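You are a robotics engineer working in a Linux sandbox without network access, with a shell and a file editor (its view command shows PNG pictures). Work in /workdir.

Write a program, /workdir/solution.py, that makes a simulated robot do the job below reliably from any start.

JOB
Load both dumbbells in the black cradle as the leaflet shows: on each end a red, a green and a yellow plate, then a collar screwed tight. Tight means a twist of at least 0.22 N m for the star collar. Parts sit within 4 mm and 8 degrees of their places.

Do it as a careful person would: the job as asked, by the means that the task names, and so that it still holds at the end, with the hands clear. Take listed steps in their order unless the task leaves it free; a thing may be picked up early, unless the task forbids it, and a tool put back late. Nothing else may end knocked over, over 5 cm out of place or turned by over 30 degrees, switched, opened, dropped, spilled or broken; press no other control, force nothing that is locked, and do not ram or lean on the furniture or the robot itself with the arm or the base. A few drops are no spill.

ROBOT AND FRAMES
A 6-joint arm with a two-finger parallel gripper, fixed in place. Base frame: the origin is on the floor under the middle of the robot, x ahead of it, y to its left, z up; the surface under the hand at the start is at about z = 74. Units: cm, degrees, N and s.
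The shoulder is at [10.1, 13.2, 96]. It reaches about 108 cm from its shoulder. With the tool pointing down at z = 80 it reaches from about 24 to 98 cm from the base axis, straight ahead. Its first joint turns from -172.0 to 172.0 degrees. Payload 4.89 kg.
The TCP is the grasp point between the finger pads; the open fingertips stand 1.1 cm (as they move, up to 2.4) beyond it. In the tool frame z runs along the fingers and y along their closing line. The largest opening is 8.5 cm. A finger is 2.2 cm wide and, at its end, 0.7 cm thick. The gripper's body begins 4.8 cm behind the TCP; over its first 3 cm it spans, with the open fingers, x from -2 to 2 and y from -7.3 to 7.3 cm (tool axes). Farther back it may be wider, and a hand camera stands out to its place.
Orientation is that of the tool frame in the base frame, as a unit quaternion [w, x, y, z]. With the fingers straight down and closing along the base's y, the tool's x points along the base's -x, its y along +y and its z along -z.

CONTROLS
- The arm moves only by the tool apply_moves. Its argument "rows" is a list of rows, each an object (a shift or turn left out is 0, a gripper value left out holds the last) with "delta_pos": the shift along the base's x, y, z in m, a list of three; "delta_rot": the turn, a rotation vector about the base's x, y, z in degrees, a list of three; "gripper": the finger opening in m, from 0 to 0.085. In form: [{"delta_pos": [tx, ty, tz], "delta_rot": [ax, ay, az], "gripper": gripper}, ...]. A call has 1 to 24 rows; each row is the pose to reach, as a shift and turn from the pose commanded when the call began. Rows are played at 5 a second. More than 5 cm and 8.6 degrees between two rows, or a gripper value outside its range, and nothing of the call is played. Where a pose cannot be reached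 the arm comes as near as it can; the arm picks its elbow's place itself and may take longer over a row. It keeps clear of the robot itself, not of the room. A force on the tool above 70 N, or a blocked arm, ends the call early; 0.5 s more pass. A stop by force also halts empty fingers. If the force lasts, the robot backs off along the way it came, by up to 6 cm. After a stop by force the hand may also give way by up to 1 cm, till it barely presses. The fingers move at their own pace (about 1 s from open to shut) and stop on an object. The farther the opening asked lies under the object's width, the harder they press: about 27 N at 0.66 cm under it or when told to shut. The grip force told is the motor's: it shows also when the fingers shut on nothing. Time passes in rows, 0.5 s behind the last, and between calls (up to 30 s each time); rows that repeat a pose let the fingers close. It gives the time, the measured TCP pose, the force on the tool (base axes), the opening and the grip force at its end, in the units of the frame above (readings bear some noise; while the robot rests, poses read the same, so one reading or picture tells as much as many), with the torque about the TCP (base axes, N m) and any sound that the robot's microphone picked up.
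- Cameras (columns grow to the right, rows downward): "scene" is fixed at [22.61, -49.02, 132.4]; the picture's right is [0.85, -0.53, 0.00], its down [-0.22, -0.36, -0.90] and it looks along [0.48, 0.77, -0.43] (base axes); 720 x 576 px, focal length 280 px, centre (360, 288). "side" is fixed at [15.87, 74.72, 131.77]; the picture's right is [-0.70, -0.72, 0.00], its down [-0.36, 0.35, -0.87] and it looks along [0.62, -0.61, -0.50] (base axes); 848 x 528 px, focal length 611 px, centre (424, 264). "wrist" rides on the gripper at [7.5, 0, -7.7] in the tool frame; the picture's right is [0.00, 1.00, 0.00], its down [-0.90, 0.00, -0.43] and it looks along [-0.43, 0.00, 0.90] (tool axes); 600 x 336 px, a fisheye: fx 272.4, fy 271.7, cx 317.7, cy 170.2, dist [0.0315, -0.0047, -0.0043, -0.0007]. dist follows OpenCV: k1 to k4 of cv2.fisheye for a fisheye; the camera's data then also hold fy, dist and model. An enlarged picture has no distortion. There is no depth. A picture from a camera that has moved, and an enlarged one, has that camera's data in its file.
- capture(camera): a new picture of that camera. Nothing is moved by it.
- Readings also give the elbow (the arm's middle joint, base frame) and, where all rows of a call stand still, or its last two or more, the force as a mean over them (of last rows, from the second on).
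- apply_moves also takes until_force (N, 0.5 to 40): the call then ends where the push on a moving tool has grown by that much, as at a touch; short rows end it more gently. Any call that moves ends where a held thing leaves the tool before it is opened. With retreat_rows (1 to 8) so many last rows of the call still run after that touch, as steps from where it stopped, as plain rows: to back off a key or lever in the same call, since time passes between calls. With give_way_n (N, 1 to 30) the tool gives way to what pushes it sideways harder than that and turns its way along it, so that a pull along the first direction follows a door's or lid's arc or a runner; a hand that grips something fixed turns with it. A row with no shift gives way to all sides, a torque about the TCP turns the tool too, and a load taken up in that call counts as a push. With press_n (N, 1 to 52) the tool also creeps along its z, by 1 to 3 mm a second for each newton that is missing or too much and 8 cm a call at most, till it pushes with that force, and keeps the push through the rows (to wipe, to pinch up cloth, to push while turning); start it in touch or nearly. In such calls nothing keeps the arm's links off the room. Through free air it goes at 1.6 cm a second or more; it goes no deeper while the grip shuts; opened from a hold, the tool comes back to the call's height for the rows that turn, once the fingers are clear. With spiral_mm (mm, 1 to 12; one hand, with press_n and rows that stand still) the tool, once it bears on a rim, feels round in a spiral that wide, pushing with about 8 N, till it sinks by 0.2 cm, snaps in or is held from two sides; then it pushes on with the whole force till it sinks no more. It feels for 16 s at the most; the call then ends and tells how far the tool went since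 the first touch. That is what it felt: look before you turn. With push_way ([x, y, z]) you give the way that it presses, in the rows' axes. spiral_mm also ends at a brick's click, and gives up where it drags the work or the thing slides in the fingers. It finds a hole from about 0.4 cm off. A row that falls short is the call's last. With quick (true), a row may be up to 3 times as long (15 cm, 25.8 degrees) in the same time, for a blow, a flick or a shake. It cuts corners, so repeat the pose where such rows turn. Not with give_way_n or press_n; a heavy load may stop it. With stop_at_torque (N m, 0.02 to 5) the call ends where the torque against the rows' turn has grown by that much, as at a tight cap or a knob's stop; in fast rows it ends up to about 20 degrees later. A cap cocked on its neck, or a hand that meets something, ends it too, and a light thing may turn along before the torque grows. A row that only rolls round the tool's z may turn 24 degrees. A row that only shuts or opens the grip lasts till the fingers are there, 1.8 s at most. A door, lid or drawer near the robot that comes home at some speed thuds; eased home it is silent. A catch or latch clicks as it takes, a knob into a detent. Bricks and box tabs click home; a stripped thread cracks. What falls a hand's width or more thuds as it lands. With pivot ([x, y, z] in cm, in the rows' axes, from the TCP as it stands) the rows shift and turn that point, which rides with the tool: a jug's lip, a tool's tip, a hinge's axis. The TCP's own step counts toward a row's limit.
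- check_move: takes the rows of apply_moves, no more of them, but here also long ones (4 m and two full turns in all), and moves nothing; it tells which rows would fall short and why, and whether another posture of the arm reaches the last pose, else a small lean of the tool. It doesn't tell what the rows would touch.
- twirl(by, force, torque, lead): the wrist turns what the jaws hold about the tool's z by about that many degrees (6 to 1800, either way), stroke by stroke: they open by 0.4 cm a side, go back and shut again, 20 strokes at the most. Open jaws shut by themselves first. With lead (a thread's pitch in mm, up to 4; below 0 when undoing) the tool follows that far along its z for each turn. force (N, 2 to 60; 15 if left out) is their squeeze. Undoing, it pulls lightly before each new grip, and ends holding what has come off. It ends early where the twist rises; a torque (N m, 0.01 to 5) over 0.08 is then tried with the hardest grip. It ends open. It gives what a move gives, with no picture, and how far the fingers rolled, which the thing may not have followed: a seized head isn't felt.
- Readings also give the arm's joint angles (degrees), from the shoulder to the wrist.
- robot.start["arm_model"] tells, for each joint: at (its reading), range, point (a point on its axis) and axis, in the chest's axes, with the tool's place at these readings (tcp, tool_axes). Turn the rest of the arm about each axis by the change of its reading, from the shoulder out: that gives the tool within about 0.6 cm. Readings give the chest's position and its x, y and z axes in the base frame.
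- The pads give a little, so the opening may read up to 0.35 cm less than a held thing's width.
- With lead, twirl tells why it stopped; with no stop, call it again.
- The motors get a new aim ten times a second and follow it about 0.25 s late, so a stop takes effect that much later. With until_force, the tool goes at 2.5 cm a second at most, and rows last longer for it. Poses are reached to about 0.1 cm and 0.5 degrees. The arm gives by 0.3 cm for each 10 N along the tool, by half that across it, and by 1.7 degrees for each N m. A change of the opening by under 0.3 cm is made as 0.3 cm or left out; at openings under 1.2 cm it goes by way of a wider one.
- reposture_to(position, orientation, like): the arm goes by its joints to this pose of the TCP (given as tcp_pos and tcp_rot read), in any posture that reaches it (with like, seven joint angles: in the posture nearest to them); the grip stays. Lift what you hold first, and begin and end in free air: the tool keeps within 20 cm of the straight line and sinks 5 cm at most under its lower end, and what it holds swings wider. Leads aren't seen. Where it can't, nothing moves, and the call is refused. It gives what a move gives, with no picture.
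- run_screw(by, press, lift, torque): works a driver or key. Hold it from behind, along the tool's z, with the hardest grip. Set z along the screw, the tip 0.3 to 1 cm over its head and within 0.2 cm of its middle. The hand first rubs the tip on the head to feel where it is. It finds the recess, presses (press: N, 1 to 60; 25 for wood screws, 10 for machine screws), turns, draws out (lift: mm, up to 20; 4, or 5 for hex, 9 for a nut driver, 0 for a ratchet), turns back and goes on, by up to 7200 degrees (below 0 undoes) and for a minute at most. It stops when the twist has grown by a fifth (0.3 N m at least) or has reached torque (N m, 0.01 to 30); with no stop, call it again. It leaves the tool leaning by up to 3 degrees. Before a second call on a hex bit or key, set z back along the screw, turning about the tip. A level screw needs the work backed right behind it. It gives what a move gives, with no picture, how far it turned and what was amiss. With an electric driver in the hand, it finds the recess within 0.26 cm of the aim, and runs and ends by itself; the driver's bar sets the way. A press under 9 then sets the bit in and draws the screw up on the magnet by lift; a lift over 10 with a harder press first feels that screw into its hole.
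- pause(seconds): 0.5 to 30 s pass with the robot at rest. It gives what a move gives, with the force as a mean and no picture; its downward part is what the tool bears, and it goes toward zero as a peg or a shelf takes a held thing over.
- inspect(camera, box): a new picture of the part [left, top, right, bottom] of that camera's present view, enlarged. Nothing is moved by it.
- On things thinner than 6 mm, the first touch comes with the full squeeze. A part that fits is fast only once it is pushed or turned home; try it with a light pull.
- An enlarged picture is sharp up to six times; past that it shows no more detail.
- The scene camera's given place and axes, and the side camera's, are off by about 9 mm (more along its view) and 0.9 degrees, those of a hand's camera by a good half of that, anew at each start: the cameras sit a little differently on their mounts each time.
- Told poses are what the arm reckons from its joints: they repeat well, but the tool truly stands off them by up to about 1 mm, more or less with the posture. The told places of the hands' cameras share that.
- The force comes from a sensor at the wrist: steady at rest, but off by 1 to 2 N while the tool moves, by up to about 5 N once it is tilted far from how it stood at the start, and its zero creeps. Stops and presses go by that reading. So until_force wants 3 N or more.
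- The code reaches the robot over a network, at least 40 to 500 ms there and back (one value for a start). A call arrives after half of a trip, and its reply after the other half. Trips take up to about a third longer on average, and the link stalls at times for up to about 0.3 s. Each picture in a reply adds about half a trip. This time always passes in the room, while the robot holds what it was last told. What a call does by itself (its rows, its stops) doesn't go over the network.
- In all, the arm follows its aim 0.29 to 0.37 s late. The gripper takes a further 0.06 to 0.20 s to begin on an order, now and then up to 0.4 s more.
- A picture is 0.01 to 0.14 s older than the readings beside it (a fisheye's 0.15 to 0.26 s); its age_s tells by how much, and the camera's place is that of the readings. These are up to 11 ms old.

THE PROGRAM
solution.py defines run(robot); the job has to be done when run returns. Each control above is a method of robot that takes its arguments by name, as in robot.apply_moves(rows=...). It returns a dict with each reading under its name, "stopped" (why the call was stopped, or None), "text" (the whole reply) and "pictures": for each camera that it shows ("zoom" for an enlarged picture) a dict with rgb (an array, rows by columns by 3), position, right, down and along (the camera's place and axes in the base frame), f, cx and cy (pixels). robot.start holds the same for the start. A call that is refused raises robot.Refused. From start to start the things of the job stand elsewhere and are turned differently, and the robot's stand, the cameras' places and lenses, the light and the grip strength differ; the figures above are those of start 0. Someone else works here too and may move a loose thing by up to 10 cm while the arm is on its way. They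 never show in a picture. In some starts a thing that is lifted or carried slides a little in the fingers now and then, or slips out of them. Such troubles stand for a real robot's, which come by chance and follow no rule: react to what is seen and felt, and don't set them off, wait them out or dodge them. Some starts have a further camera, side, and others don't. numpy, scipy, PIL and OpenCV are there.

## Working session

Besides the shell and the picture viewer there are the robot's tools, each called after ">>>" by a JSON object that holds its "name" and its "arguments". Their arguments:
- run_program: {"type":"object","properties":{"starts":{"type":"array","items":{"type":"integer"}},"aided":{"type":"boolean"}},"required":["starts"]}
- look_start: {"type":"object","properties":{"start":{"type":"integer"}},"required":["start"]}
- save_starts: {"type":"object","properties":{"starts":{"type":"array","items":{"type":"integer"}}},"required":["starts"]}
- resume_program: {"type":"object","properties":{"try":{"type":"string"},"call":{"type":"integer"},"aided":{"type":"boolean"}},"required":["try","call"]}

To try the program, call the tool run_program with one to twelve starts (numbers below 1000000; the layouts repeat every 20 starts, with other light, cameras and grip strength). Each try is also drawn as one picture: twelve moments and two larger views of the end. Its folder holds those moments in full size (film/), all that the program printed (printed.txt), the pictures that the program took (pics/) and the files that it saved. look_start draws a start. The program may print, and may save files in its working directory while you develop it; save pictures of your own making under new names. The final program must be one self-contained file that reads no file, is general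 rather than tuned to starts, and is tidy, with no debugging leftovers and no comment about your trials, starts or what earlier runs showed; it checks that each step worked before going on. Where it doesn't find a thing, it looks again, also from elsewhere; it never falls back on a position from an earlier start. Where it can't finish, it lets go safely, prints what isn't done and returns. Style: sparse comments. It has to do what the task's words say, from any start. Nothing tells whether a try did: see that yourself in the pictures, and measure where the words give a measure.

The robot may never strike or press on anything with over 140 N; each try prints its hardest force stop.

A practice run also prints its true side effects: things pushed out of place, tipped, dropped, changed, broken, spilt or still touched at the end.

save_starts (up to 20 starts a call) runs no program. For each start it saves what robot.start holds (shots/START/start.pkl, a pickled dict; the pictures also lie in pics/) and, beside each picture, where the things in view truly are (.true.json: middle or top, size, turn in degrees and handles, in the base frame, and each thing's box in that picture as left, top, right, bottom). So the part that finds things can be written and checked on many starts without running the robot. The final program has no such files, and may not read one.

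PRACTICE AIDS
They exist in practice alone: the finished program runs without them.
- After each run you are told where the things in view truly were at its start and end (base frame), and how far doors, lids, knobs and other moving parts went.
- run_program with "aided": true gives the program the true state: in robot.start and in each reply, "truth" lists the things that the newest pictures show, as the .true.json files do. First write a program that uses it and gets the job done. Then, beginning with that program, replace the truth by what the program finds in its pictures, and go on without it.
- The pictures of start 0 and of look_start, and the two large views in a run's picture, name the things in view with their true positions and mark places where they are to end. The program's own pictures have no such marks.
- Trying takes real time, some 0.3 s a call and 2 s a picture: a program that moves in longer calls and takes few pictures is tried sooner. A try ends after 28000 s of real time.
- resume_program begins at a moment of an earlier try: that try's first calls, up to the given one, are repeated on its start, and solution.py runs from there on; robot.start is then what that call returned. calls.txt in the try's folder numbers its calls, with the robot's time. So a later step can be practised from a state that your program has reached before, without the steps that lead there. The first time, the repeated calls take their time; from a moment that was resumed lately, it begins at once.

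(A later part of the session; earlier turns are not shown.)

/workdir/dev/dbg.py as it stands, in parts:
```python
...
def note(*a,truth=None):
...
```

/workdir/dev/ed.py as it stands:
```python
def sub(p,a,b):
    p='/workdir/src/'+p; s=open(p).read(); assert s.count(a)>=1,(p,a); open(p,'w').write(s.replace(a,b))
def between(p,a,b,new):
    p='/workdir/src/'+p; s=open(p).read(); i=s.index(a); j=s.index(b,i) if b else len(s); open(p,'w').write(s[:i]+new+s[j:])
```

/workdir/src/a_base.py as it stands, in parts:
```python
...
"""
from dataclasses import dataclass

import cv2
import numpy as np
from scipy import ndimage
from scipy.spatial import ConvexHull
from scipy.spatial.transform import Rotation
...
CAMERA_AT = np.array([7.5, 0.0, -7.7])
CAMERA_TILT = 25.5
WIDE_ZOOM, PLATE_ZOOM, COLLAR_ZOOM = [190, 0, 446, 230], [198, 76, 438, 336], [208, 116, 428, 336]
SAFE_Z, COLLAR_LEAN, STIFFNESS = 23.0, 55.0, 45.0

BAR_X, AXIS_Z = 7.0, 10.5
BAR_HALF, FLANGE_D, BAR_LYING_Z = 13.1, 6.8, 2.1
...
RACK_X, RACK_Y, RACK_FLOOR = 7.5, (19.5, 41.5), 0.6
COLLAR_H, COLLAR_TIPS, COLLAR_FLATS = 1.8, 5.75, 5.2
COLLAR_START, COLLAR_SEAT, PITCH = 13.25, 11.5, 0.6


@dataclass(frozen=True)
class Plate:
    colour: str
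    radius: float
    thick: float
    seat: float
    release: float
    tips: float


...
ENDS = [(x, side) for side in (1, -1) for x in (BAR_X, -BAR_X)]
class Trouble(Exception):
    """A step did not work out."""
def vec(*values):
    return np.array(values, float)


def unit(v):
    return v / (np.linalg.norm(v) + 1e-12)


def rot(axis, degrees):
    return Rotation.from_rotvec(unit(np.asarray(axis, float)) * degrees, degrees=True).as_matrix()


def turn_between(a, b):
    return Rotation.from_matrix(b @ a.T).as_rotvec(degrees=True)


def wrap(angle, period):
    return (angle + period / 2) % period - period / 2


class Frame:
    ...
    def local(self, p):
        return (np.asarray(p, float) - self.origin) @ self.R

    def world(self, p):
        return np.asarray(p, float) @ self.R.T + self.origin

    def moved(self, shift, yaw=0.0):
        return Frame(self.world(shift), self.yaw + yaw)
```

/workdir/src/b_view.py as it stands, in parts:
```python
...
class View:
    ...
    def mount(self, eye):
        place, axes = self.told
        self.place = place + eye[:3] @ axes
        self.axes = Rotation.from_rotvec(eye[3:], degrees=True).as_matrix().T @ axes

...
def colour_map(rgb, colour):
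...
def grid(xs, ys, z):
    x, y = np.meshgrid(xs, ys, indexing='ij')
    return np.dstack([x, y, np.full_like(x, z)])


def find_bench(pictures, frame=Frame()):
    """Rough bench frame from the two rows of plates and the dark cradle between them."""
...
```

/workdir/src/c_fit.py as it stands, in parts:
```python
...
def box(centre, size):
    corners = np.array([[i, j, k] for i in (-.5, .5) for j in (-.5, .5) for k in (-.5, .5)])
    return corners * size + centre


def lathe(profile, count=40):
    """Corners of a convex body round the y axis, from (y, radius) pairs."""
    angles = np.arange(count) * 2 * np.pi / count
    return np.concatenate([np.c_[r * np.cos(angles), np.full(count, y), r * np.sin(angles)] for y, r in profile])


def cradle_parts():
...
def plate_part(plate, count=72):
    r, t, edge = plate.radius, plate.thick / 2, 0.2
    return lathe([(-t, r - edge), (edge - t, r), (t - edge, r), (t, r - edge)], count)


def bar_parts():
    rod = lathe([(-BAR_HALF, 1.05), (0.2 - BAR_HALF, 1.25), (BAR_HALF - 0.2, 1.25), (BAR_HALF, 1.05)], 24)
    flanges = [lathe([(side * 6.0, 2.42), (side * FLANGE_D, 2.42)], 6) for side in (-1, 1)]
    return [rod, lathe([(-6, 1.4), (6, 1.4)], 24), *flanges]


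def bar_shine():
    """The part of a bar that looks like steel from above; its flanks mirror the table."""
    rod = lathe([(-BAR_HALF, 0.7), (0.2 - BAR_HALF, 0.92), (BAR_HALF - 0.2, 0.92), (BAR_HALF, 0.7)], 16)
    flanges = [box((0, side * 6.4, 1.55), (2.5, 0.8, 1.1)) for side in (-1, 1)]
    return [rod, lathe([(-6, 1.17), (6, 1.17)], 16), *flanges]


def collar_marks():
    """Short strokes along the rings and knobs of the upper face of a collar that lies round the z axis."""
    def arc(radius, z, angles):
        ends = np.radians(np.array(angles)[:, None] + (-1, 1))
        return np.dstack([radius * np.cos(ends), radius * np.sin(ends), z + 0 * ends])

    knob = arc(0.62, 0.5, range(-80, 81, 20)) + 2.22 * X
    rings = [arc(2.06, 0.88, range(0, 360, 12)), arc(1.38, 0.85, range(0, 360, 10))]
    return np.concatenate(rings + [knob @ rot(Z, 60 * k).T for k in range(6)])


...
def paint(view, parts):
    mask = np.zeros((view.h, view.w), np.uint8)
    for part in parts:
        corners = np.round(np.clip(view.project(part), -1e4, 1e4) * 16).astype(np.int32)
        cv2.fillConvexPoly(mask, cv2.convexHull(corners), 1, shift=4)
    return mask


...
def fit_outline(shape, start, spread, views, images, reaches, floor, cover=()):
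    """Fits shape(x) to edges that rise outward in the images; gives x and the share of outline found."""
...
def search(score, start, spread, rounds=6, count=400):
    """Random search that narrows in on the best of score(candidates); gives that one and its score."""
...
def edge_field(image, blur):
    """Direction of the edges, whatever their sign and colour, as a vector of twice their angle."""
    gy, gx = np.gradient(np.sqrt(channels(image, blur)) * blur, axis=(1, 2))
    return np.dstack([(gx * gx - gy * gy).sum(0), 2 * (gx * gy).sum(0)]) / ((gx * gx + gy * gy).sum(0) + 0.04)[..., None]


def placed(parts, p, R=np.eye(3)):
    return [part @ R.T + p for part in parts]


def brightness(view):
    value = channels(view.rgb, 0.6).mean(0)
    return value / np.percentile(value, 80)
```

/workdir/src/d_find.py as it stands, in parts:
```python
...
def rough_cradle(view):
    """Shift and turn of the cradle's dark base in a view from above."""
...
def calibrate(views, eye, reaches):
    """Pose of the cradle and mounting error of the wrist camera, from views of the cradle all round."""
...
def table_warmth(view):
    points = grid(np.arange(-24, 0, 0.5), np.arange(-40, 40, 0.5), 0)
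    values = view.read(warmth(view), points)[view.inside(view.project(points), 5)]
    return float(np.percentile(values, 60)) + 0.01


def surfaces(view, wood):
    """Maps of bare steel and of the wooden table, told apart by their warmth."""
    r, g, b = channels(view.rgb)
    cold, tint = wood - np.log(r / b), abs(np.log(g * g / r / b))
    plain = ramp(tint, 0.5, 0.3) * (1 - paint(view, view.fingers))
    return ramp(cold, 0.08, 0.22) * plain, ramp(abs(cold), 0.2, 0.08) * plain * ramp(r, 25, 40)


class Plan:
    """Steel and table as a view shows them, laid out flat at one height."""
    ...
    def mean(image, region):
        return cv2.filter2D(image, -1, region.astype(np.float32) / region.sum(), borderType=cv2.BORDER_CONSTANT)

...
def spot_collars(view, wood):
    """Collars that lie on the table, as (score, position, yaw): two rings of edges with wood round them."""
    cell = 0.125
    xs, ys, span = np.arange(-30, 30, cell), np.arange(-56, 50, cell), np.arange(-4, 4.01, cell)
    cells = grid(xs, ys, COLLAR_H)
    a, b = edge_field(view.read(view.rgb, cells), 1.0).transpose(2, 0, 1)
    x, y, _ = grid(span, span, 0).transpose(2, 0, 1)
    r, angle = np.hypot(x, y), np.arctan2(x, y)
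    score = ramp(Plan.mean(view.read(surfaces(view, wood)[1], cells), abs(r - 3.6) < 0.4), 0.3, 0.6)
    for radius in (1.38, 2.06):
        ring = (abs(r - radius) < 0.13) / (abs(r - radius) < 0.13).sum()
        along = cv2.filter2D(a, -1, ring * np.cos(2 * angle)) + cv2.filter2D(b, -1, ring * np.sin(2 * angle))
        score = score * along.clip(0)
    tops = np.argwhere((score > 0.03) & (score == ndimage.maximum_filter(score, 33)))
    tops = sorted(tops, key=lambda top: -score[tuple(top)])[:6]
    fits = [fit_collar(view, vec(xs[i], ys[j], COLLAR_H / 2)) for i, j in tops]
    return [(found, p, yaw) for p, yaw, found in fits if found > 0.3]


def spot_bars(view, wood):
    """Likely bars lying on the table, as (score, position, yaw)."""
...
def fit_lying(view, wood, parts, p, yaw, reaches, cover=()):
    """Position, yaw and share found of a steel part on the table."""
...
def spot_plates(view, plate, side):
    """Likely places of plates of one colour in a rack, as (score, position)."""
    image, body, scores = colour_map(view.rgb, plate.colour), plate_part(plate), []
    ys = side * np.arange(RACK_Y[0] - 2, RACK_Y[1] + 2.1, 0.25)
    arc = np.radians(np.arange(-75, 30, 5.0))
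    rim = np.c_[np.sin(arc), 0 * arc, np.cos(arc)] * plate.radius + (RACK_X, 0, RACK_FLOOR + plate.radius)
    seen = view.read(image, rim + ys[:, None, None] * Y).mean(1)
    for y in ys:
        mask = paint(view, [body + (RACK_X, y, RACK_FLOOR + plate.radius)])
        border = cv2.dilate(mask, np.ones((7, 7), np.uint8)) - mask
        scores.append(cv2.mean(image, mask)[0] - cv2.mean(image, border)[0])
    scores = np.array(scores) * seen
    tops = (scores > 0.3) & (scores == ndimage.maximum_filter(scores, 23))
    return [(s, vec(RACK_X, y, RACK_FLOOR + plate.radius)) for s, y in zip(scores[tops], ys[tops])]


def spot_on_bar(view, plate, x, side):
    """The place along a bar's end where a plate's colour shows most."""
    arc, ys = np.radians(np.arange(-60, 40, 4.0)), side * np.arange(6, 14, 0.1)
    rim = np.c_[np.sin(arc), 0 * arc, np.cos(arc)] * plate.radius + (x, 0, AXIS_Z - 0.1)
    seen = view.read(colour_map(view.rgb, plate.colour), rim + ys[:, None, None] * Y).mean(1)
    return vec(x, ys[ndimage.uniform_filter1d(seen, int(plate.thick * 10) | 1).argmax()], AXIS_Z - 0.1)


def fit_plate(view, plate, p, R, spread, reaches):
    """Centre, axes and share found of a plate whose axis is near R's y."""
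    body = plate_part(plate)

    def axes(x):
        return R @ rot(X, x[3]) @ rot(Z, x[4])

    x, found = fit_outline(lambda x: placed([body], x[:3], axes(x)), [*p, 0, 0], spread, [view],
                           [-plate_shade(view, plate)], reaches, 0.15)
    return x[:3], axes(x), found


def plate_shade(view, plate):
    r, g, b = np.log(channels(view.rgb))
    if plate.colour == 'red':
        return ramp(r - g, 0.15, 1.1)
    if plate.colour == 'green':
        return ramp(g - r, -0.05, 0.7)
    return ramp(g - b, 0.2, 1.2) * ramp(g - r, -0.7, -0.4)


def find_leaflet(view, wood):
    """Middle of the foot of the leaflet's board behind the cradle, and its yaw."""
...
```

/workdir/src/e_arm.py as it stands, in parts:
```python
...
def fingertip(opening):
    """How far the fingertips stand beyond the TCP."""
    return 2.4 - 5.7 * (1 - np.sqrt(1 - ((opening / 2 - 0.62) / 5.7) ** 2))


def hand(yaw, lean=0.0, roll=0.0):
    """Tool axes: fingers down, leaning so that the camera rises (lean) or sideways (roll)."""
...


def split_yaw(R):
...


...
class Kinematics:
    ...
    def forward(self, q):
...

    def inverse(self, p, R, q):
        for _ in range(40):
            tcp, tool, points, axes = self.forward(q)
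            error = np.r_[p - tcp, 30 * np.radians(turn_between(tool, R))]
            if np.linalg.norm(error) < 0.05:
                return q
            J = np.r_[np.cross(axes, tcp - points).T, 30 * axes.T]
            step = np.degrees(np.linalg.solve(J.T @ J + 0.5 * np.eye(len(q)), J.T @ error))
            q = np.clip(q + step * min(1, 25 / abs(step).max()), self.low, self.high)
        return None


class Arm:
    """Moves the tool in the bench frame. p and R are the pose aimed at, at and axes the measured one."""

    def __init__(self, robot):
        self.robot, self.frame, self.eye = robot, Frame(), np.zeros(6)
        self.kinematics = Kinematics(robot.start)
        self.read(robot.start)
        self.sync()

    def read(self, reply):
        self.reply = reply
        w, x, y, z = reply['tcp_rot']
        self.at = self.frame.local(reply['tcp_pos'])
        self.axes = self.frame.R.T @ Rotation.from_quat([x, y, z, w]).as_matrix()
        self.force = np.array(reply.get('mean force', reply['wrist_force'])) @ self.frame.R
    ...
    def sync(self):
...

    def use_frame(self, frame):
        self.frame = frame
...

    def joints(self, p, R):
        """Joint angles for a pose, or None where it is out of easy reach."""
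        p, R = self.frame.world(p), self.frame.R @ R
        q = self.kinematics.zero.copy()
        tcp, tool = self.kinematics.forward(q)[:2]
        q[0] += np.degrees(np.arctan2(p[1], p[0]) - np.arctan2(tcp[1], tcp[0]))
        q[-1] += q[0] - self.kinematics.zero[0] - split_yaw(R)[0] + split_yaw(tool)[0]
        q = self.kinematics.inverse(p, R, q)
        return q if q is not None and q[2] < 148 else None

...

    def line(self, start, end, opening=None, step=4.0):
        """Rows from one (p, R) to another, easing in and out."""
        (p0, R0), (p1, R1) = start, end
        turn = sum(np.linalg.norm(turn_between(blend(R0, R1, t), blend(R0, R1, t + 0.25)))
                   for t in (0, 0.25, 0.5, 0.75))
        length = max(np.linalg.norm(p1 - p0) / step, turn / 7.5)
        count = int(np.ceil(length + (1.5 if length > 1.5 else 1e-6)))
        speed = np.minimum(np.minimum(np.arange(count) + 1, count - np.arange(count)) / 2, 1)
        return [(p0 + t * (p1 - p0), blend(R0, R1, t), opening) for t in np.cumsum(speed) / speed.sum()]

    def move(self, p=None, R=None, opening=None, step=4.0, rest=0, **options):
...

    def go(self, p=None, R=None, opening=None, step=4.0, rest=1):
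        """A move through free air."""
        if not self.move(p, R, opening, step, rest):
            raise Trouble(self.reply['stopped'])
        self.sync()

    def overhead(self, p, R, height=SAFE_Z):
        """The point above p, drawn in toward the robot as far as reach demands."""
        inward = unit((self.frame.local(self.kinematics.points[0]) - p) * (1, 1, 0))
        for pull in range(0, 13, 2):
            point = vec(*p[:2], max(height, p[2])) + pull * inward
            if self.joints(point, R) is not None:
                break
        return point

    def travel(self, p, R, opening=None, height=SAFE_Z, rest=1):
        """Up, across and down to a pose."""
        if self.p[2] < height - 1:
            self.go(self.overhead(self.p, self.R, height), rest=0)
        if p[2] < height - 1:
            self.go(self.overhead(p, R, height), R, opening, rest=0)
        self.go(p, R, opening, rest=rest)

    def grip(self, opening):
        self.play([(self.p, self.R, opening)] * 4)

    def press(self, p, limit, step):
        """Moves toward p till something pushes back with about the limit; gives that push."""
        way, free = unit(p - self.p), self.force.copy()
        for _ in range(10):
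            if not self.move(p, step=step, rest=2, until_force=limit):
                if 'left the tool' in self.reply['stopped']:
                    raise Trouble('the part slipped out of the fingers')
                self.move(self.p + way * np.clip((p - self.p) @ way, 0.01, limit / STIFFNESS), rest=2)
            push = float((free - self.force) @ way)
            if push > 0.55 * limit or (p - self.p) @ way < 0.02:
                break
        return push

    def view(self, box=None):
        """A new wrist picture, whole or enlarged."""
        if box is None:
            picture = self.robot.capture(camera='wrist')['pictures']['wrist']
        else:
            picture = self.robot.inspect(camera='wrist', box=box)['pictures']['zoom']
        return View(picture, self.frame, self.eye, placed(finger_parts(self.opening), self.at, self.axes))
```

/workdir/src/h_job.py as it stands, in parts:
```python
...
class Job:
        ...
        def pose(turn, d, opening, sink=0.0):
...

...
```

```bash
cd /workdir; cp -r src src_bak1; cat > /tmp/e.py <<'E'
exec(open('/workdir/dev/ed.py').read())
sub('a_base.py','from dataclasses import dataclass\n','from collections import Counter\nfrom dataclasses import dataclass\n')
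sub('a_base.py','from scipy import ndimage\n','from scipy import ndimage, stats\n')
sub('a_base.py','SAFE_Z, COLLAR_LEAN, STIFFNESS = 23.0, 55.0, 45.0','SAFE_Z, COLLAR_LEAN, STIFFNESS = 23.0, 55.0, 55.0')
sub('a_base.py','''COLLAR_H, COLLAR_TIPS, COLLAR_FLATS = 1.8, 5.75, 5.2
COLLAR_START, COLLAR_SEAT, PITCH = 13.25, 11.5, 0.6
''','''WORK_Y, OVERHANG_MARGIN = 43.0, 1.1
COLLAR_H, COLLAR_TIPS, COLLAR_SEAT, PITCH, TIGHT = 1.8, 5.75, 11.5, 0.6, 0.28
''')
sub('a_base.py','''class Plate:
''','''class Plate:
    """seat and release are distances from a bar's middle; tips is how near the fingertips come to the centre."""
''')
# ---- arm
between('e_arm.py','    def inverse','class Arm','''    def inverse(self, p, R, q):
        last = np.inf
        for count in range(40):
            tcp, tool, points, axes = self.forward(q)
            error = np.r_[p - tcp, 30 * np.radians(turn_between(tool, R))]
            size = np.linalg.norm(error)
            if size < 0.05:
                return q
            if count > 8 and size > 0.97 * last:
                break
            J, last = np.r_[np.cross(axes, tcp - points).T, 30 * axes.T], size
            step = np.degrees(np.linalg.solve(J.T @ J + 0.5 * np.eye(len(q)), J.T @ error))
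            q = np.clip(q + step * min(1, 25 / abs(step).max()), self.low, self.high)
        return None

    def posture(self, p, R, q=None):
        """Joint angles for a pose in the base frame, or None where it is out of easy reach; q is a guess."""
        if q is None:
            q, swing = self.zero.copy(), np.degrees(np.arctan2(p[1], p[0]) - np.arctan2(self.tcp[1], self.tcp[0]))
            q[0] += swing
            q[-1] += swing - split_yaw(R)[0] + split_yaw(self.tool)[0]
        q = self.inverse(p, R, q)
        return q if q is not None and q[2] < 148 and 12 < q[4] < 168 else None


''')
between('e_arm.py','    def joints','    def line','''    def joints(self, p, R, guess=None):
        return self.kinematics.posture(self.frame.world(p), self.frame.R @ R, guess)

    def play(self, poses, **options):
        """Plays (p, R, opening) poses; tells whether all of them ran, and keeps why not in fault."""
        for first in range(0, len(poses), 24):
            chunk, rows = poses[first:first + 24], []
            for p, R, opening in chunk:
                rows.append({'delta_pos': (self.frame.R @ (p - self.p) / 100).tolist(),
                             'delta_rot': (self.frame.R @ turn_between(self.R, R)).tolist()})
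                if opening is not None:
                    rows[-1]['gripper'] = opening / 100
            try:
                self.read(self.robot.apply_moves(rows=rows, **options))
                short = any(key.startswith('out of reach') for key in self.reply)
                self.fault = self.reply['stopped'] or ('the arm fell short' if short else None)
            except self.robot.Refused as refusal:
                self.fault = f'a move was refused: {refusal}'
            if self.fault:
                self.sync()
                return False
            self.p, self.R = chunk[-1][:2]
        return True

''')
between('e_arm.py','    def go(','    def view','''    def go(self, p=None, R=None, opening=None, step=4.0, rest=1):
        """A move through free air."""
        if not self.move(p, R, opening, step, rest):
            raise Trouble(self.fault)
        self.sync()

    def inward(self, p):
        return unit((self.frame.local(self.kinematics.points[0]) - p) * (1, 1, 0))

    def overhead(self, p, R, height=SAFE_Z):
        """The point above p, drawn in toward the robot as far as reach demands."""
        for pull in range(0, 13, 2):
            point = vec(*p[:2], max(height, p[2])) + pull * self.inward(p)
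            if self.joints(point, R) is not None:
                return point
        return vec(*p[:2], max(height, p[2]))

    def can_follow(self, stops):
        """Whether the arm can go from one (p, R) to the next without stretching out more than at the ends."""
        q, elbows = None, []
        for a, b in zip(stops, stops[1:]):
            for p, R, _ in self.line(a, b)[::2]:
                q = self.joints(p, R, q)
                if q is None:
                    return False
                elbows.append(q[2])
        return min(elbows) >= min(25, elbows[0] - 3, elbows[-1] - 3)

    def route(self, start, end):
        """Stops between two (p, R): by way of points nearer to the robot, or of an upright hand, where need be."""
        (p0, R0), (p1, R1) = start, end
        for upright in (False, True):
            for pull in (0, 7, 14, 21):
                a, b = p0 + pull * self.inward(p0), p1 + pull * self.inward(p1)
                middle = [(a, hand(split_yaw(R0)[0])), (b, hand(split_yaw(R1)[0]))] * upright
                stops = [(a, R0)] * (pull > 0) + middle + [(b, R1)] * (pull > 0) + [end]
                if self.can_follow([start, *stops]):
                    return stops
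        return [end]

    def cross(self, p, R, opening=None, step=4.0, rest=0):
        stops = self.route((self.p, self.R), (p, R))
        for stop in stops:
            self.go(*stop, opening, step, rest if stop is stops[-1] else 0)

    def rise(self, height=SAFE_Z):
        if self.p[2] < height - 1:
            self.go(self.overhead(self.p, self.R, height), rest=0)

    def travel(self, p, R, opening=None, height=SAFE_Z, rest=1):
        """Up, across and down to a pose."""
        self.rise(height)
        if p[2] < height - 1:
            self.cross(self.overhead(p, R, height), R, opening)
            self.go(p, R, opening, rest=rest)
        else:
            self.cross(p, R, opening, rest=rest)

    def grip(self, opening):
        self.play([(self.p, self.R, opening)] * 4)

    def press(self, p, limit, step):
        """Moves toward p till something pushes back with about the limit; gives that push."""
        start, R, way, free, push = self.p, self.R, unit(p - self.p), self.force.copy(), 0.0
        for _ in range(16):
            left = (p - self.p) @ way
            if push > 0.7 * limit or left < 0.02:
                break
            if self.fault or push > 0.3 * limit:
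                if not self.move(self.p + way * min(left, (limit - push) / STIFFNESS + 0.02), rest=2):
                    raise Trouble(self.fault)
            elif not self.move(p, step=step, rest=2, until_force=limit):
                if 'touch' not in self.fault:
                    raise Trouble(self.fault)
                self.p, self.R = start + way * ((self.at - start) @ way), R
            push = float((free - self.force) @ way)
        return push

''')
sub('e_arm.py','self.robot, self.frame, self.eye = robot, Frame(), np.zeros(6)','self.robot, self.frame, self.eye, self.fault = robot, Frame(), np.zeros(6), None')
E
python3 /tmp/e.py; cat runs/01[3-7]*/replies.txt | awk -F'|' '/apply_moves/{print $2}' | sed 's/[0-9.]\+/N/g' | sort | uniq -c | sort -rn | cut -c1-260
```

```text
   3994  None 
    424  stopped in row N: the force on the tool changed by as much as was asked; the commanded pose now lies on the row's line, as far along as the tool got 
      4  stopped in row N: the held thing left the tool; the commanded pose is now the measured one 
      1  stopped in row N: the force on the tool passed its limit at N N (the readings are from after the stop); the commanded pose is now the measured one 
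```

```bash
cd /workdir; cat > /tmp/e.py <<'E'
exec(open('/workdir/dev/ed.py').read())
between('e_arm.py','    def press','    def view','''    def press(self, p, limit, step):
        """Moves toward p till something pushes back with about the limit; gives that push."""
        start, R, way, free = self.p, self.R, unit(p - self.p), self.force.copy()
        push, touched = 0.0, False
        for _ in range(20):
            left = (p - self.p) @ way
            if push > 0.7 * limit or left < 0.02:
                break
            if touched or push > 0.3 * limit:
                touched = False
                if not self.move(self.p + way * min(left, (limit - push) / STIFFNESS + 0.02), rest=2):
                    raise Trouble(self.fault)
            elif not self.move(p, step=step, rest=2, until_force=limit):
                if 'as was asked' not in self.fault:
                    raise Trouble(self.fault)
                self.p, self.R, touched = start + way * ((self.at - start) @ way), R, True
            push = float((free - self.force) @ way)
        return push

''')
# ---- shapes
sub('c_fit.py','''def collar_marks():''','''def collar_part():
    return lathe([(-COLLAR_H / 2, COLLAR_TIPS / 2), (COLLAR_H / 2, COLLAR_TIPS / 2)], 12)


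def collar_marks():''')
sub('c_fit.py','''    return np.dstack([(gx * gx - gy * gy).sum(0), 2 * (gx * gy).sum(0)]) / ((gx * gx + gy * gy).sum(0) + 0.04)[..., None]
''','''    xx, yy, xy = (gx * gx).sum(0), (gy * gy).sum(0), (gx * gy).sum(0)
    return np.dstack([xx - yy, 2 * xy]) / (xx + yy + 0.04)[..., None]
''')
# ---- finding
sub('d_find.py',"xs, ys, span = np.arange(-30, 30, cell), np.arange(-56, 50, cell), np.arange(-4, 4.01, cell)","xs, ys, span = np.arange(-30, 30, cell), np.arange(-50, 50, cell), np.arange(-4, 4.01, cell)")
sub('d_find.py',"abs(r - 3.6) < 0.4), 0.3, 0.6)\n","abs(r - 3.6) < 0.4), 0.3, 0.6) * (abs(ys) < WORK_Y)\n")
sub('d_find.py',"    return [(found, p, yaw) for p, yaw, found in fits if found > 0.3]","    return [(found, p, yaw) for p, yaw, found in fits if found > 0.38 and abs(p[1]) < WORK_Y]")
sub('d_find.py',"tops = (scores > 0.3) &","tops = (scores > 0.45) &")
between('d_find.py','def fit_plate','def plate_shade','''def fit_plate(views, plate, p, R, spread, reaches, cover=()):
    """Centre, axes and share found of a plate whose axis is near R's y."""
    body, images = plate_part(plate), [-plate_shade(view, plate) for view in views]

    def axes(x):
        return R @ rot(X, x[3]) @ rot(Z, x[4])

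    x, found = fit_outline(lambda x: placed([body], x[:3], axes(x)), [*p, 0, 0], spread, views, images, reaches,
                           0.15, cover)
    return x[:3], axes(x), found


def unexplained(view, plate, known):
    """Where a view shows a plate's colour, but for the plates that are known."""
    taken = cv2.dilate(paint(view, known), np.ones((5, 5), np.uint8))
    return colour_map(view.rgb, plate.colour) * (1 - taken)


def spot_strays(views, plate, known):
    """Places where the views agree on a patch of a plate's colour that no known plate accounts for."""
    xs, ys, heights, scores = np.arange(-28, 26, 0.5), np.arange(-WORK_Y - 1, WORK_Y + 4, 0.5), (1, 3.5, 6), []
    images = [unexplained(view, plate, known) for view in views]
    for z in heights:
        cells = grid(xs, ys, z)
        votes = [np.sqrt(cv2.blur(view.read(image, cells), (9, 9)).clip(0)) for view, image in zip(views, images)]
        scores.append(np.sort(votes, 0)[-3:].mean(0))
    best, which = np.max(scores, 0), np.argmax(scores, 0)
    tops = np.argwhere((best > 0.25) & (best == ndimage.maximum_filter(best, 13)))
    return [(best[i, j], vec(xs[i], ys[j], heights[which[i, j]])) for i, j in tops]


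def pose_stray(views, plate, place, known, others):
    """Rough centre and axes of a plate near a place: the pose whose rays cover most colour and least else."""
    origins, rays, weights = [], [], []
    for view in views:
        image = unexplained(view, plate, known)
        weight = image - (1 - image) * (1 - paint(view, [*known, *others, *view.fingers])) * 0.6
        across = view.axes[:2]
        points = grid(*[np.arange(-10, 10.1, 0.5)] * 2, 0)[..., :2] @ across + place
        seen = view.read(weight.astype(np.float32), points).ravel()
        way = points.reshape(-1, 3)[abs(seen) > 0.05] - view.place
        rays.append(way / np.linalg.norm(way, axis=1)[:, None])
        origins.append(np.tile(view.place, (len(way), 1)))
        weights.append(seen[abs(seen) > 0.05])
    origins, rays, weights = (np.concatenate(a).astype(np.float32) for a in (origins, rays, weights))

    def score(tried):
        centre = tried[:, :3].astype(np.float32)
        axis = (tried[:, 3:] / np.linalg.norm(tried[:, 3:], axis=1)[:, None]).astype(np.float32)
        height, slope = axis @ origins.T - (axis * centre).sum(1)[:, None], axis @ rays.T + 1e-6
        ahead = (origins * rays).sum(1) - centre @ rays.T
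        apart = (origins ** 2).sum(1) - 2 * centre @ origins.T + (centre ** 2).sum(1)[:, None]
        half = plate.thick / 2 / abs(slope)
        t = np.clip((height * slope - ahead) / (1.001 - slope ** 2), -height / slope - half, -height / slope + half)
        inside = apart + 2 * t * ahead + t * t - (height + t * slope) ** 2 < plate.radius ** 2
        lowest = centre[:, 2] - plate.radius * np.hypot(*axis[:, :2].T) - plate.thick / 2 * abs(axis[:, 2])
        return inside @ weights + 100 * np.minimum(lowest + 0.2, 0)

    axes = [unit(vec(i, j, k)) for i in (-1, 0, 1) for j in (-1, 0, 1) for k in (0, 1) if (k, j, i) > (0, 0, 0)]
    x, _ = max((search(score, [*place, *axis], [1.5, 1.5, 1.5, 0.25, 0.25, 0.25], 7, 120) for axis in axes),
               key=lambda result: result[1])
    return x[:3], Rotation.align_vectors([x[3:]], [Y])[0].as_matrix()


''')
open('/workdir/src/d_find.py','a').write('''def find_table_edge(view, wood):
    """The table's front edge, as its x at y = 0 and its slope."""
    xs, ys = np.arange(-42, -12, 0.05), np.arange(-50, -5, 1.0)
    image = np.minimum(brightness(view), 0.8) * cv2.dilate(surfaces(view, wood)[1], np.ones((7, 7), np.uint8))
    table = view.read(image.astype(np.float32), grid(xs, ys, 0))
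    step = np.sign(np.arange(-12, 13))
    edge = xs[ndimage.correlate1d(table, step, 0).argmax(0)]
    slope, x, *_ = stats.theilslopes(edge, ys, method='joint')
    return x, slope


''')
E
python3 /tmp/e.py; cat > src/f_room.py <<'E'
# ---------------------------------------------------------------- room for the hand

def hand_balls(opening):
    """Balls (x, y, z, radius) that cover the gripper and its camera, in the tool frame."""
    w, tip = opening / 2, fingertip(opening)
    half = [(x, w + 0.35, z, 0.5) for x in (-0.7, 0.7) for z in tip - np.arange(0.4, 3.8, 0.8)]
    half += [(x, y, z, r) for x in (-0.7, 0.7) for y, z, r in (
        (w + 1.0, tip - 4.2, 1.0), (w + 2.0, tip - 5.3, 1.2), (4.2 + 0.35 * w, -5.4, 1.7), (4.6 + 0.25 * w, -8, 1.8))]
    body = [(0, 0, z, 4.5) for z in (-9.5, -13, -16.5, -20)] + [(8.2, 0, -9.2, 3), (5, 0, -12, 2.5), (-5, 0, -10, 2)]
    return np.array(half + [(x, -y, z, r) for x, y, z, r in half] + body)


def wrist_balls(arm, q):
    """Balls that cover the wrist joints and the forearm, in the bench frame."""
    tcp, tool, points, axes = arm.kinematics.forward(q)
    last = tcp - 24.2 * tool[:, 2]
    middle = last + axes[4] * ((points[3] - last) @ axes[4])
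    first = middle + axes[3] * (((points[0] - middle) @ axes[3]))
    elbow = points[2] + axes[3] * ((first - points[2]) @ axes[3])
    links = ((tcp - 20 * tool[:, 2], last), (last, middle), (middle, first), (first, (first + elbow) / 2))
    centres = np.concatenate([np.linspace(a, b + 1.5 * unit(b - a), 5) for a, b in links])
    return np.c_[arm.frame.local(centres), np.full(len(centres), 4.7)]


def rim_balls(radius, centre, axes):
    return np.c_[lathe([(0, radius - 0.5)], 20) @ axes.T + centre, np.full(20, 0.5)]


def swept(balls, path):
    steps = [p for a, b in zip(path, path[1:]) for p in np.linspace(a, b, int(np.linalg.norm(b - a) / 1.5) + 2)]
    return np.concatenate([balls + (*p, 0) for p in steps or path])


class Room:
    """Convex obstacles, and how far the arm keeps from them. The fingers may come down to the table."""

    def __init__(self, arm, parts, table):
        self.arm = arm
        self.table, *self.hulls = [np.unique(ConvexHull(part).equations.round(4), axis=0) for part in (table, *parts)]

    def gap(self, balls):
        def nearest(balls, hull):
            return ((balls[:, :3] @ hull[:, :3].T + hull[:, 3]).max(1) - balls[:, 3]).min(initial=np.inf)

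        return min(nearest(balls[balls[:, 3] > 1.1], self.table), *(nearest(balls, hull) for hull in self.hulls))

    def hand_gap(self, path, R, opening, least_ball=0.0):
        balls = hand_balls(opening)
        balls = balls[balls[:, 3] > least_ball]
        return self.gap(swept(np.c_[balls[:, :3] @ R.T, balls[:, 3]], path))

    def clearance(self, path, R, opening, least_ball=0.0):
        """Least gap along a path of TCP positions; minus infinity where the arm can't follow it."""
        gap = self.hand_gap(path, R, opening, least_ball)
        for p in path:
            q = self.arm.joints(p, R)
            if q is None:
                return -np.inf
            gap = min(gap, self.gap(wrist_balls(self.arm, q)))
        return gap


@dataclass
class Grasp:
    """The tool's pose, the part's centre in the tool frame, the opening, and the point to come from."""
    p: np.ndarray
    R: np.ndarray
    hold: np.ndarray
    opening: float
    near: np.ndarray


def best_grasp(room, centre, options, enough=1.5):
    """The roomiest of the options (R, hold, opening, way back, cost), and its gap less its cost."""
    best, worth = None, -np.inf
    for R, hold, opening, way, cost in sorted(options, key=lambda option: option[-1]):
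        p = centre - R @ hold
        if worth >= enough - cost:
            break
        if room.hand_gap([p], R, opening) > max(0.15, worth + cost):
            gap = room.clearance([p, p + 9 * way, room.arm.overhead(p + 9 * way, R)], R, opening)
            if gap > 0.15 and min(gap, enough) - cost > worth:
                best, worth = Grasp(p, R, hold, opening, p + 9 * way), min(gap, enough) - cost
    return best, worth


def bar_options(yaw):
    for turn in (90, -90):
        for roll in (0, 8, -8, 16, -16):
            for opening in (5.5, 4.2):
                sink = (opening / 2 + 0.7) * np.sin(np.radians(abs(roll)))
                hold = vec(0, 0, fingertip(2.8) - (BAR_LYING_Z - 0.5 - sink))
                yield hand(wrap(yaw + turn, 360), 0, roll), hold, opening, Z, abs(roll) / 40 + (5.5 - opening) / 8


def collar_hold(lean):
    """Centre of a collar in the tool frame, when a finger's low corner just clears the table."""
    R = hand(0, lean)
    corner = vec(-1.1 if lean >= 0 else 1.1, 0, fingertip(COLLAR_TIPS))
    aside = 1.1 * (1 - abs(lean) / 45) * (-1 if lean >= 0 else 1)
    return corner + vec(aside, 0, COLLAR_H / 2 - 0.3) @ R


def collar_options(yaw, leans, turns, openings, prefer=0.0):
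    for lean, turn, opening in product(leans, turns, openings):
        heading = wrap(yaw + turn, 360)
        cost = abs(heading - prefer) / 900 + (abs(lean) - abs(leans[0])) / 300 + (openings[0] - opening)
        R = hand(heading, lean)
        for way in (Z, -R[:, 2])[:1 + (abs(lean) > 20)]:
            yield R, collar_hold(lean), opening, way, cost + 0.1 * (way is not Z) + 0.3 * (turn % 30 > 0)


def mounting_options(yaw, prefer=0.0):
    return collar_options(yaw, [COLLAR_LEAN], range(30, 360, 60), [7.0], prefer)


def moving_options(yaw):
    return collar_options(yaw, (0, 15, -15, 30, -28, 45, 55), range(0, 360, 15), (7.0, 6.6))


def plate_hold(plate, tilt, shallow=0.0):
    """Centre of a plate in the tool frame, when it hangs under the middle of the pads of a tilted hand."""
    return 0.9 * Z + rot(Y, tilt) @ Z * (plate.tips + 1.5 + shallow)


def pinch_options(plate, axes):
    """Ways to take a plate by its faces, however it stands."""
    for flip, angle in product((0, 180), range(0, 360, 10)):
        R = axes @ rot(Z, flip) @ rot(Y, angle)
        for skew, shallow in product((25, 40, 0, -30), (0, 1.2)) if R[2, 2] < 0.1 else ():
            cost = abs(skew - 25) / 120 + shallow / 3 + abs(split_yaw(R)[0]) / 900 + (1 + R[2, 2]) / 3
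            yield R, plate_hold(plate, skew, shallow), plate.thick + 1.6, -R[:, 2], cost


def wall_options(plate, axes):
    """Ways to take a lying plate with one finger in its bore and the other outside its rim."""
    up = axes[:, 1] * np.sign(axes[2, 1])
    slant = Rotation.align_vectors([up], [Z])[0].as_matrix()
    depth = fingertip(plate.radius - 0.8) - plate.thick / 2 + 0.25
    for yaw, side in product(range(-150, 151, 15), (-1, 1)) if up[2] > 0.75 else ():
        yield slant @ hand(yaw), vec(0, side * (plate.radius + 0.85) / 2, depth), plate.radius + 0.15, up, abs(yaw) / 400


E
sed -i 's/^from dataclasses import dataclass$/from dataclasses import dataclass\nfrom itertools import product/' src/a_base.py
cat > src/g_bench.py <<'E'
# ---------------------------------------------------------------- what stands where

def look_pose(target, distance, yaw, tilt):
    R = hand(yaw, CAMERA_TILT - 11 - tilt)
    return target + distance * rot(Z, yaw) @ rot(Y, -tilt) @ Z - R @ CAMERA_AT, R


def distinct(spotted, apart):
    """The best of (score, position, ...) items that lie close together, best first."""
    kept = []
    for item in sorted(spotted, key=lambda item: -item[0]):
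        if all(np.linalg.norm(item[1] - other[1]) > apart for other in kept):
            kept.append(item)
    return kept


class Bench:
    """Looks at the bench and keeps track of the parts."""
    PLACES = [(-8, -29), (10, 0), (-14, 0), (-8, 29), (16, 30), (16, -30), (-2, 14), (-2, -14)]

    def __init__(self, arm):
        self.arm, self.wood, self.leaflet, self.edge, self.free = arm, None, None, None, None
        self.lying_bars, self.lying_collars, self.racked, self.doubted, self.strays = [], [], [], [], []
        self.cradled, self.loaded, self.collared = {}, {end: {} for end in ENDS}, []

    def look(self, target, distance, yaw=0, tilt=15, box=None):
        for more, share in product(range(0, 41, 8), (1, 0.6, 0.3)):
            p, R = look_pose(vec(*target), distance, yaw * share, tilt + more)
            if self.arm.joints(p, R) is not None:
                self.arm.travel(p, R, 8.5, min(SAFE_Z, p[2]), rest=2)
                return self.arm.view(box)
        raise Trouble('a place is out of sight')

    def rebase(self, views, shift, yaw):
        self.arm.use_frame(self.arm.frame.moved(shift, yaw))
        for view in views:
            view.rebase(shift, yaw)
            view.mount(self.arm.eye)

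    def refine(self, views, reaches):
        shift, yaw, self.arm.eye, found = calibrate(views, self.arm.eye, reaches)
        self.rebase(views, shift, yaw)
        note('calibrated', self.arm.frame.origin, self.arm.frame.yaw, self.arm.eye, found)  #dbg
        if found < 0.6:
            raise Trouble('the cradle was not made out')

    def locate(self, pictures):
        """Sets the bench frame and the camera's mounting, and takes stock."""
        arm = self.arm
        score, frame = find_bench(pictures)
        if score < 0.004:
            raise Trouble('the cradle and its racks were not seen')
        arm.use_frame(frame)
        views = [self.look((0, 0, 0), 45, box=WIDE_ZOOM)]
        x, y, z, yaw = rough_cradle(views[0])[1]
        self.rebase(views, (x, y, z), yaw)
        for yaw, tilt in ((90, 40), (70, 10), (0, 45), (-70, 10), (-90, 40)):
            views.append(self.look((0, 0, 5), 33, yaw, tilt, WIDE_ZOOM))
        self.refine(views, (36, 28, 20, 14, 9, 6, 4, 3, 2))
        wide = []
        for x, y in self.PLACES[:4]:
            wide.append(self.look((x, y, 0), 39))
            if y == 0:
                views.append(arm.view(WIDE_ZOOM))
        self.refine(views + wide, (5, 4, 3, 2, 2))
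        self.wood = table_warmth(wide[2])
        self.edge = find_table_edge(wide[0], self.wood)
        score, foot, yaw = find_leaflet(wide[1], self.wood)
        self.leaflet = (foot, yaw) if score > 0.5 else (vec(15, 0, 0), 0)
        note('edge, leaflet', self.edge, self.leaflet)  #dbg
        self.survey(wide)

    def look_round(self):
        """Wrist pictures from high over the table, to either side and ahead."""
        self.arm.use_frame(Frame())
        start, pictures = self.arm.p, []
        for yaw in (-35, 35, 0):
            self.arm.travel(rot(Z, yaw) @ vec(*start[:2], 40), hand(yaw, -10), 8.5, rest=2)
            pictures.append(self.arm.robot.capture(camera='wrist')['pictures']['wrist'])
        return pictures

    def survey(self, views=()):
        """Takes stock of all parts, looking from more places while some are missing."""
        for x in (BAR_X, -BAR_X):
            if x not in self.cradled:
                self.check_bar(x)
        for side in (1, -1) if len(self.cradled) == 2 else ():
            self.check_stacks(side)
        views = list(views) or [self.look((x, y, 0), 39) for x, y in self.PLACES[:4]]
        self.racked = [(plate, p) for view, side in ((views[0], -1), (views[3], 1))
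                       for plate in PLATES for _, p in spot_plates(view, plate, side)
                       if all(np.linalg.norm(p - place) > 1.5 for place in self.doubted)]
        self.strays, self.doubted, bars, collars, examined = [], [], [], [], []
        want_bars, want_collars = 2 - len(self.cradled), 4 - len(self.collared)
        for k, (x, y) in enumerate(self.PLACES):
            if k >= len(views):
                views.append(self.look((x, y, 0), 39))
            collars = distinct(collars + spot_collars(views[k], self.wood), 4)[:want_collars]
            bars = distinct(bars + spot_bars(views[k], self.wood), 10)[:want_bars] if want_bars else []
            if k >= 3:
                self.find_strays(views, examined)
                sure = sum(score > 0.45 for score, _, _ in collars)
                if len(bars) == want_bars and sure == want_collars and not any(map(self.missing, PLATES)):
                    break
        self.lying_bars = [(p, yaw) for _, p, yaw in bars]
        self.lying_collars = [p for _, p, _ in collars]
        self.free = np.max([Plan(view, self.wood, 0).table for view in views], 0)
        note('racks', [(a.colour[0], p[1]) for a, p in self.racked])  #dbg
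        note('stock', bars, collars)  #dbg

    def plates(self):
        """Every plate that is accounted for, as (plate, centre, axes)."""
        loaded = [(plate, vec(x, side * out, AXIS_Z - 0.1)) for (x, side), stack in self.loaded.items()
                  for plate, out in stack.items()]
        return [(plate, p, np.eye(3)) for plate, p in loaded + self.racked] + self.strays

    def missing(self, plate):
        return sum(kind == plate for kind, _, _ in self.plates()) < len(ENDS)

    def plate_parts(self, kinds=PLATES):
        return [plate_part(plate, 24) @ axes.T + p for plate, p, axes in self.plates() if plate in kinds]

    def fixtures(self, bars):
        racks = [box((RACK_X, side * 30.5, 1.5), (8, 26.6, 3)) for side in (-1, 1)]
        return cradle_parts() + racks + [part for x in bars for part in placed(bar_parts(), (x, 0, AXIS_Z))]

    def find_strays(self, views, examined):
        for plate in filter(self.missing, PLATES):
            for score, place in distinct(spot_strays(views, plate, self.plate_parts([plate])), 5)[:3]:
                note('stray?', plate, score, place)  #dbg
                if self.missing(plate) and all(np.linalg.norm(place - p) > 3 for p in examined):
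                    examined.append(place)
                    self.examine(plate, place)

    def examine(self, plate, place):
        """Looks at a place from three sides, and notes the plate that lies, leans or stands there."""
        views = [self.look((*place[:2], 3), 36, yaw, tilt, WIDE_ZOOM) for yaw, tilt in ((70, 38), (0, 10), (-70, 38))]
        cover = self.plate_parts() + self.fixtures(self.cradled)
        p, axes = pose_stray(views, plate, place, self.plate_parts([plate]), cover)
        p, axes, found = fit_plate(views, plate, p, axes, [1, 1, 1, 8, 8], (12, 8, 5, 3, 2), self.plate_parts([plate]))
        note('examined', plate, p, axes[:, 1], found)  #dbg
        if found > 0.4:
            self.strays.append((plate, p, axes))

    def table(self):
        x, slope = self.edge
        return np.array([(front, y, z) for y in (-90, 90) for front in (x + slope * y, 60) for z in (-3.5, 0)])

    def room(self, without=None, finished=False, more=()):
        """The obstacles of now or of the time when the collars go on, but for the thing at one place."""
        def other(p):
            return without is None or np.linalg.norm(p - without) > 1

        foot, yaw = self.leaflet
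        board = np.array([(x, y, z) for x, z in ((0, 0), (13.5, 27), (20, 0)) for y in (-22, 22)])
        parts = self.fixtures((BAR_X, -BAR_X) if finished else self.cradled) + placed([board], foot, rot(Z, yaw))
        parts += [box((0, -WORK_Y - 17, 2.5), (46, 30, 5)), *more]
        parts += [collar_part() @ rot(X, 90) + p for p in self.lying_collars if other(p)]
        for x, side in ENDS if finished else self.collared:
            parts.append(collar_part() + (x, side * COLLAR_SEAT, AXIS_Z))
        if finished:
            parts += [plate_part(plate, 16) + (x, side * plate.seat, AXIS_Z) for x, side in ENDS for plate in PLATES]
        else:
            parts += [plate_part(plate, 16) @ axes.T + p for plate, p, axes in self.plates() if other(p)]
            parts += [part for p, yaw in self.lying_bars if other(p) for part in placed(bar_parts(), p, rot(Z, yaw))]
        return Room(self.arm, parts, self.table())

    def free_spots(self):
        """Bare places on the front of the table, the roomiest first."""
        room = ndimage.distance_transform_edt(self.free > 0.5) * Plan.cell
        spots = [(min(room[i, j], 7.5) - 0.02 * abs(y) - 0.1 * abs(x + 16), vec(x, y, COLLAR_H / 2))
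                 for i, x in list(enumerate(Plan.xs))[::4] for j, y in list(enumerate(Plan.ys))[::4]
                 if x < 0 and abs(y) < 40 and room[i, j] > 4.5
                 and all(np.hypot(x - p[0], y - p[1]) > 9 for p in self.lying_collars)]
        return [p for _, p in distinct(spots, 3)]

    def refind_collar(self, k):
        """Looks for collar k round its last place; gives its position and yaw."""
        old, others = self.lying_collars[k], self.lying_collars[:k] + self.lying_collars[k + 1:]
        for yaw in (0, 60 * np.sign(old[1])):
            seen = spot_collars(self.look(old, 30, -yaw, 8 + abs(yaw) / 4), self.wood)
            note('collar', seen)  #dbg
            seen = [(found - np.linalg.norm(p - old) / 100, p, yaw) for found, p, yaw in seen
                    if np.linalg.norm(p - old) < 14 and all(np.linalg.norm(p - other) > 3 for other in others)]
            if seen:
                _, self.lying_collars[k], yaw = distinct(seen, 3)[0]
                return self.lying_collars[k], yaw
        raise Trouble('a collar is not where it was')

    def refind_bar(self):
        """Looks for the next bar round its last place; gives its position and yaw."""
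        old, yaw = self.lying_bars[0]
        view = self.look(old, 30, wrap(yaw, 180))
        for _, p, yaw in distinct(spot_bars(view, self.wood), 10):
            if np.linalg.norm(p - old) < 14:
                p, yaw, found = fit_lying(view, self.wood, bar_shine(), p, yaw, (7, 5, 3, 2, 2))
                note('bar', p, yaw, found)  #dbg
                if found > 0.5:
                    self.lying_bars[0] = p, yaw
                    return p, yaw
        raise Trouble('a bar is not where it was')

    def check_bar(self, x):
        """Notes whether a bar lies in the cradle at x, and how far along it lies off its place."""
        view, best = self.look((x, 0, AXIS_Z), 22, tilt=8), 0.45
        self.cradled.pop(x, None)
        for y in (0, 0.8, -0.8, 1.6, -1.6, 2.4, -2.4):
            p, yaw, found = fit_lying(view, self.wood, bar_shine(), vec(x, y, AXIS_Z), 0, (7, 5, 3, 2), cradle_parts())
            if found > best and abs(p[0] - x) < 0.6 and abs(yaw) < 3:
                best, self.cradled[x] = found, p[1]
            note('cradled', x, p, yaw, found)  #dbg

    def check_stacks(self, side):
        """Notes which plates sit on the bars' ends of one side, and how far out."""
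        view = self.look((0, side * 9.5, AXIS_Z), 30, tilt=12, box=WIDE_ZOOM)
        for x in (BAR_X, -BAR_X):
            before, self.loaded[x, side] = self.loaded[x, side], {}
            for plate in PLATES:
                p = spot_on_bar(view, plate, x, side)
                p, _, found = fit_plate([view], plate, p, np.eye(3), [0.3, 0.5, 0.1, 2, 2], (8, 5, 3, 2))
                note('stack', x, side, plate.colour, p, found)  #dbg
                if found < (0.35 if plate in before else 0.55):
                    break
                self.loaded[x, side][plate] = side * p[1]


E
```

```text
(no output)
```

```bash
cd /workdir; grep -v "shot\|cradled" runs/015_start16/log.txt | grep -A42 -m1 " screw " | cut -c1-170; grep -h " screw " runs/01[2-5]*/log.txt
```

```text
 447  877.9 screw 13.06 11.14 [7.03 0.00 10.51] -22.50 52.50
 448  881.1 started [4.91 3.35 2.50] 5.77
 449  882.4 pulled [4.39 -7.73 1.90] [-0.00 -0.31 -0.02]
 453  892.6 stroke 0 12.99 0.06 5.12 [2.37 1.63 1.32]
 455  900.7 stroke 1 12.89 0.12 5.15 [2.85 1.19 1.36]
 457  908.5 stroke 2 12.79 0.01 5.15 [1.71 1.73 1.23]
 459  916.5 stroke 3 12.69 0.04 5.12 [2.33 1.34 1.41]
 461  924.2 stroke 4 12.59 0.12 5.15 [2.45 1.45 0.85]
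 463  932.6 stroke 5 12.49 0.04 5.15 [2.41 3.50 1.00]
 465  941.0 stroke 6 12.39 0.02 5.12 [0.26 4.97 1.27]
 467  949.4 stroke 7 12.29 0.05 5.15 [0.61 4.73 0.83]
 469  957.8 stroke 8 12.19 0.06 5.15 [0.55 4.68 1.08]
 471  966.0 stroke 9 12.09 0.07 5.12 [-0.18 4.99 1.27]
 473  974.4 stroke 10 11.99 0.04 5.15 [-0.29 4.47 1.00]
 475  982.7 stroke 11 11.89 0.05 5.15 [0.07 4.75 1.66]
 477  990.9 stroke 12 11.79 0.03 5.12 [2.10 4.16 1.46]
 479  998.7 stroke 13 11.69 0.07 5.15 [1.57 1.98 0.93]
 481 1006.6 stroke 14 11.59 0.00 5.15 [1.60 1.58 1.16]
 483 1014.4 stroke 15 11.49 0.09 5.12 [1.45 2.59 1.81]
 485 1022.8 stroke 16 11.39 -0.00 5.15 [0.34 4.61 1.04]
 487 1031.2 stroke 17 11.29 0.20 5.15 [1.62 4.80 0.98]
 489 1039.5 stroke 18 11.19 0.29 5.12 [0.65 4.65 1.72]
 491 1047.9 stroke 19 11.09 0.31 5.15 [0.24 4.74 1.57]
 501 1062.9     0.00 0.32 5.15 [3.72 3.54 5.34]
 502 1064.3     7.50 0.35 5.15 [4.87 3.66 4.87]
 503 1065.7     15.00 0.44 5.15 [3.41 3.92 5.33]
 509 1076.6 stack 7.00 1 red [7.05 6.95 10.40] 0.70
 509 1076.6 stack 7.00 1 green [7.12 8.60 10.40] 0.99
 509 1076.6 stack 7.00 1 yellow [7.11 9.75 10.40] 0.96
 509 1076.6 stack -7.00 1 red [-7.01 6.97 10.40] 0.66
 509 1076.6 stack -7.00 1 green [-7.00 8.63 10.39] 0.96
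 509 1076.6 stack -7.00 1 yellow [-7.02 9.77 10.40] 0.99
 509 1076.6 STEP collar ((-7.00 1))
 511 1078.2 stack 7.00 1 red [7.03 6.94 10.40] 0.73
 511 1078.2 stack 7.00 1 green [7.09 8.60 10.40] 0.97
 511 1078.2 stack 7.00 1 yellow [7.09 9.75 10.40] 0.96
 511 1078.2 stack -7.00 1 red [-7.01 6.98 10.40] 0.65
 511 1078.2 stack -7.00 1 green [-7.02 8.64 10.39] 0.94
 511 1078.2 stack -7.00 1 yellow [-7.02 9.77 10.40] 1.00
 513 1081.2 collar [-16.86 9.98 0.90] -0.02 0.99 0.26
 513 1081.2 grasp [-17.48 10.34 2.31] (149.98 [-0.00 0.96 0.00]) [0.00 0.00 9.00] 1.23
 517 1090.8 collar again [-16.90 10.00 0.90] 0.00 0.84 0.25
 520 1097.2 take -0.37 5.77 [0.71 -0.76 2.09]
 447  967.2 screw 12.95 11.09 [6.98 0.00 10.57] -7.50 40.00
 541 1257.4 screw 13.36 11.54 [-7.01 0.00 10.49] -10 65
 633 1521.8 screw 13.52 11.69 [6.98 -0.00 10.46] 65 -10
 720 1772.9 screw 13.07 11.07 [-7.03 -0.00 10.48] 65 -10
 447  877.9 screw 13.06 11.14 [7.03 0.00 10.51] -22.50 52.50
 531 1122.5 screw 12.95 10.98 [-6.97 0.00 10.52] -10 65
 643 1406.1 screw 13.55 11.69 [6.96 -0.00 10.51] 65.00 -10.00
 747 1667.7 screw 13.51 11.70 [-6.99 -0.00 10.45] 52.50 -22.50
 624 1116.3 screw 13.19 11.20 [7.01 0.00 10.51] -7.50 40.00
 899 1677.4 screw 13.15 11.14 [-7.00 0.00 10.49] -10 65
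 542 1072.7 screw 18.58 11.10 [-4.86 0.00 20.24] 0.00 42.50
```

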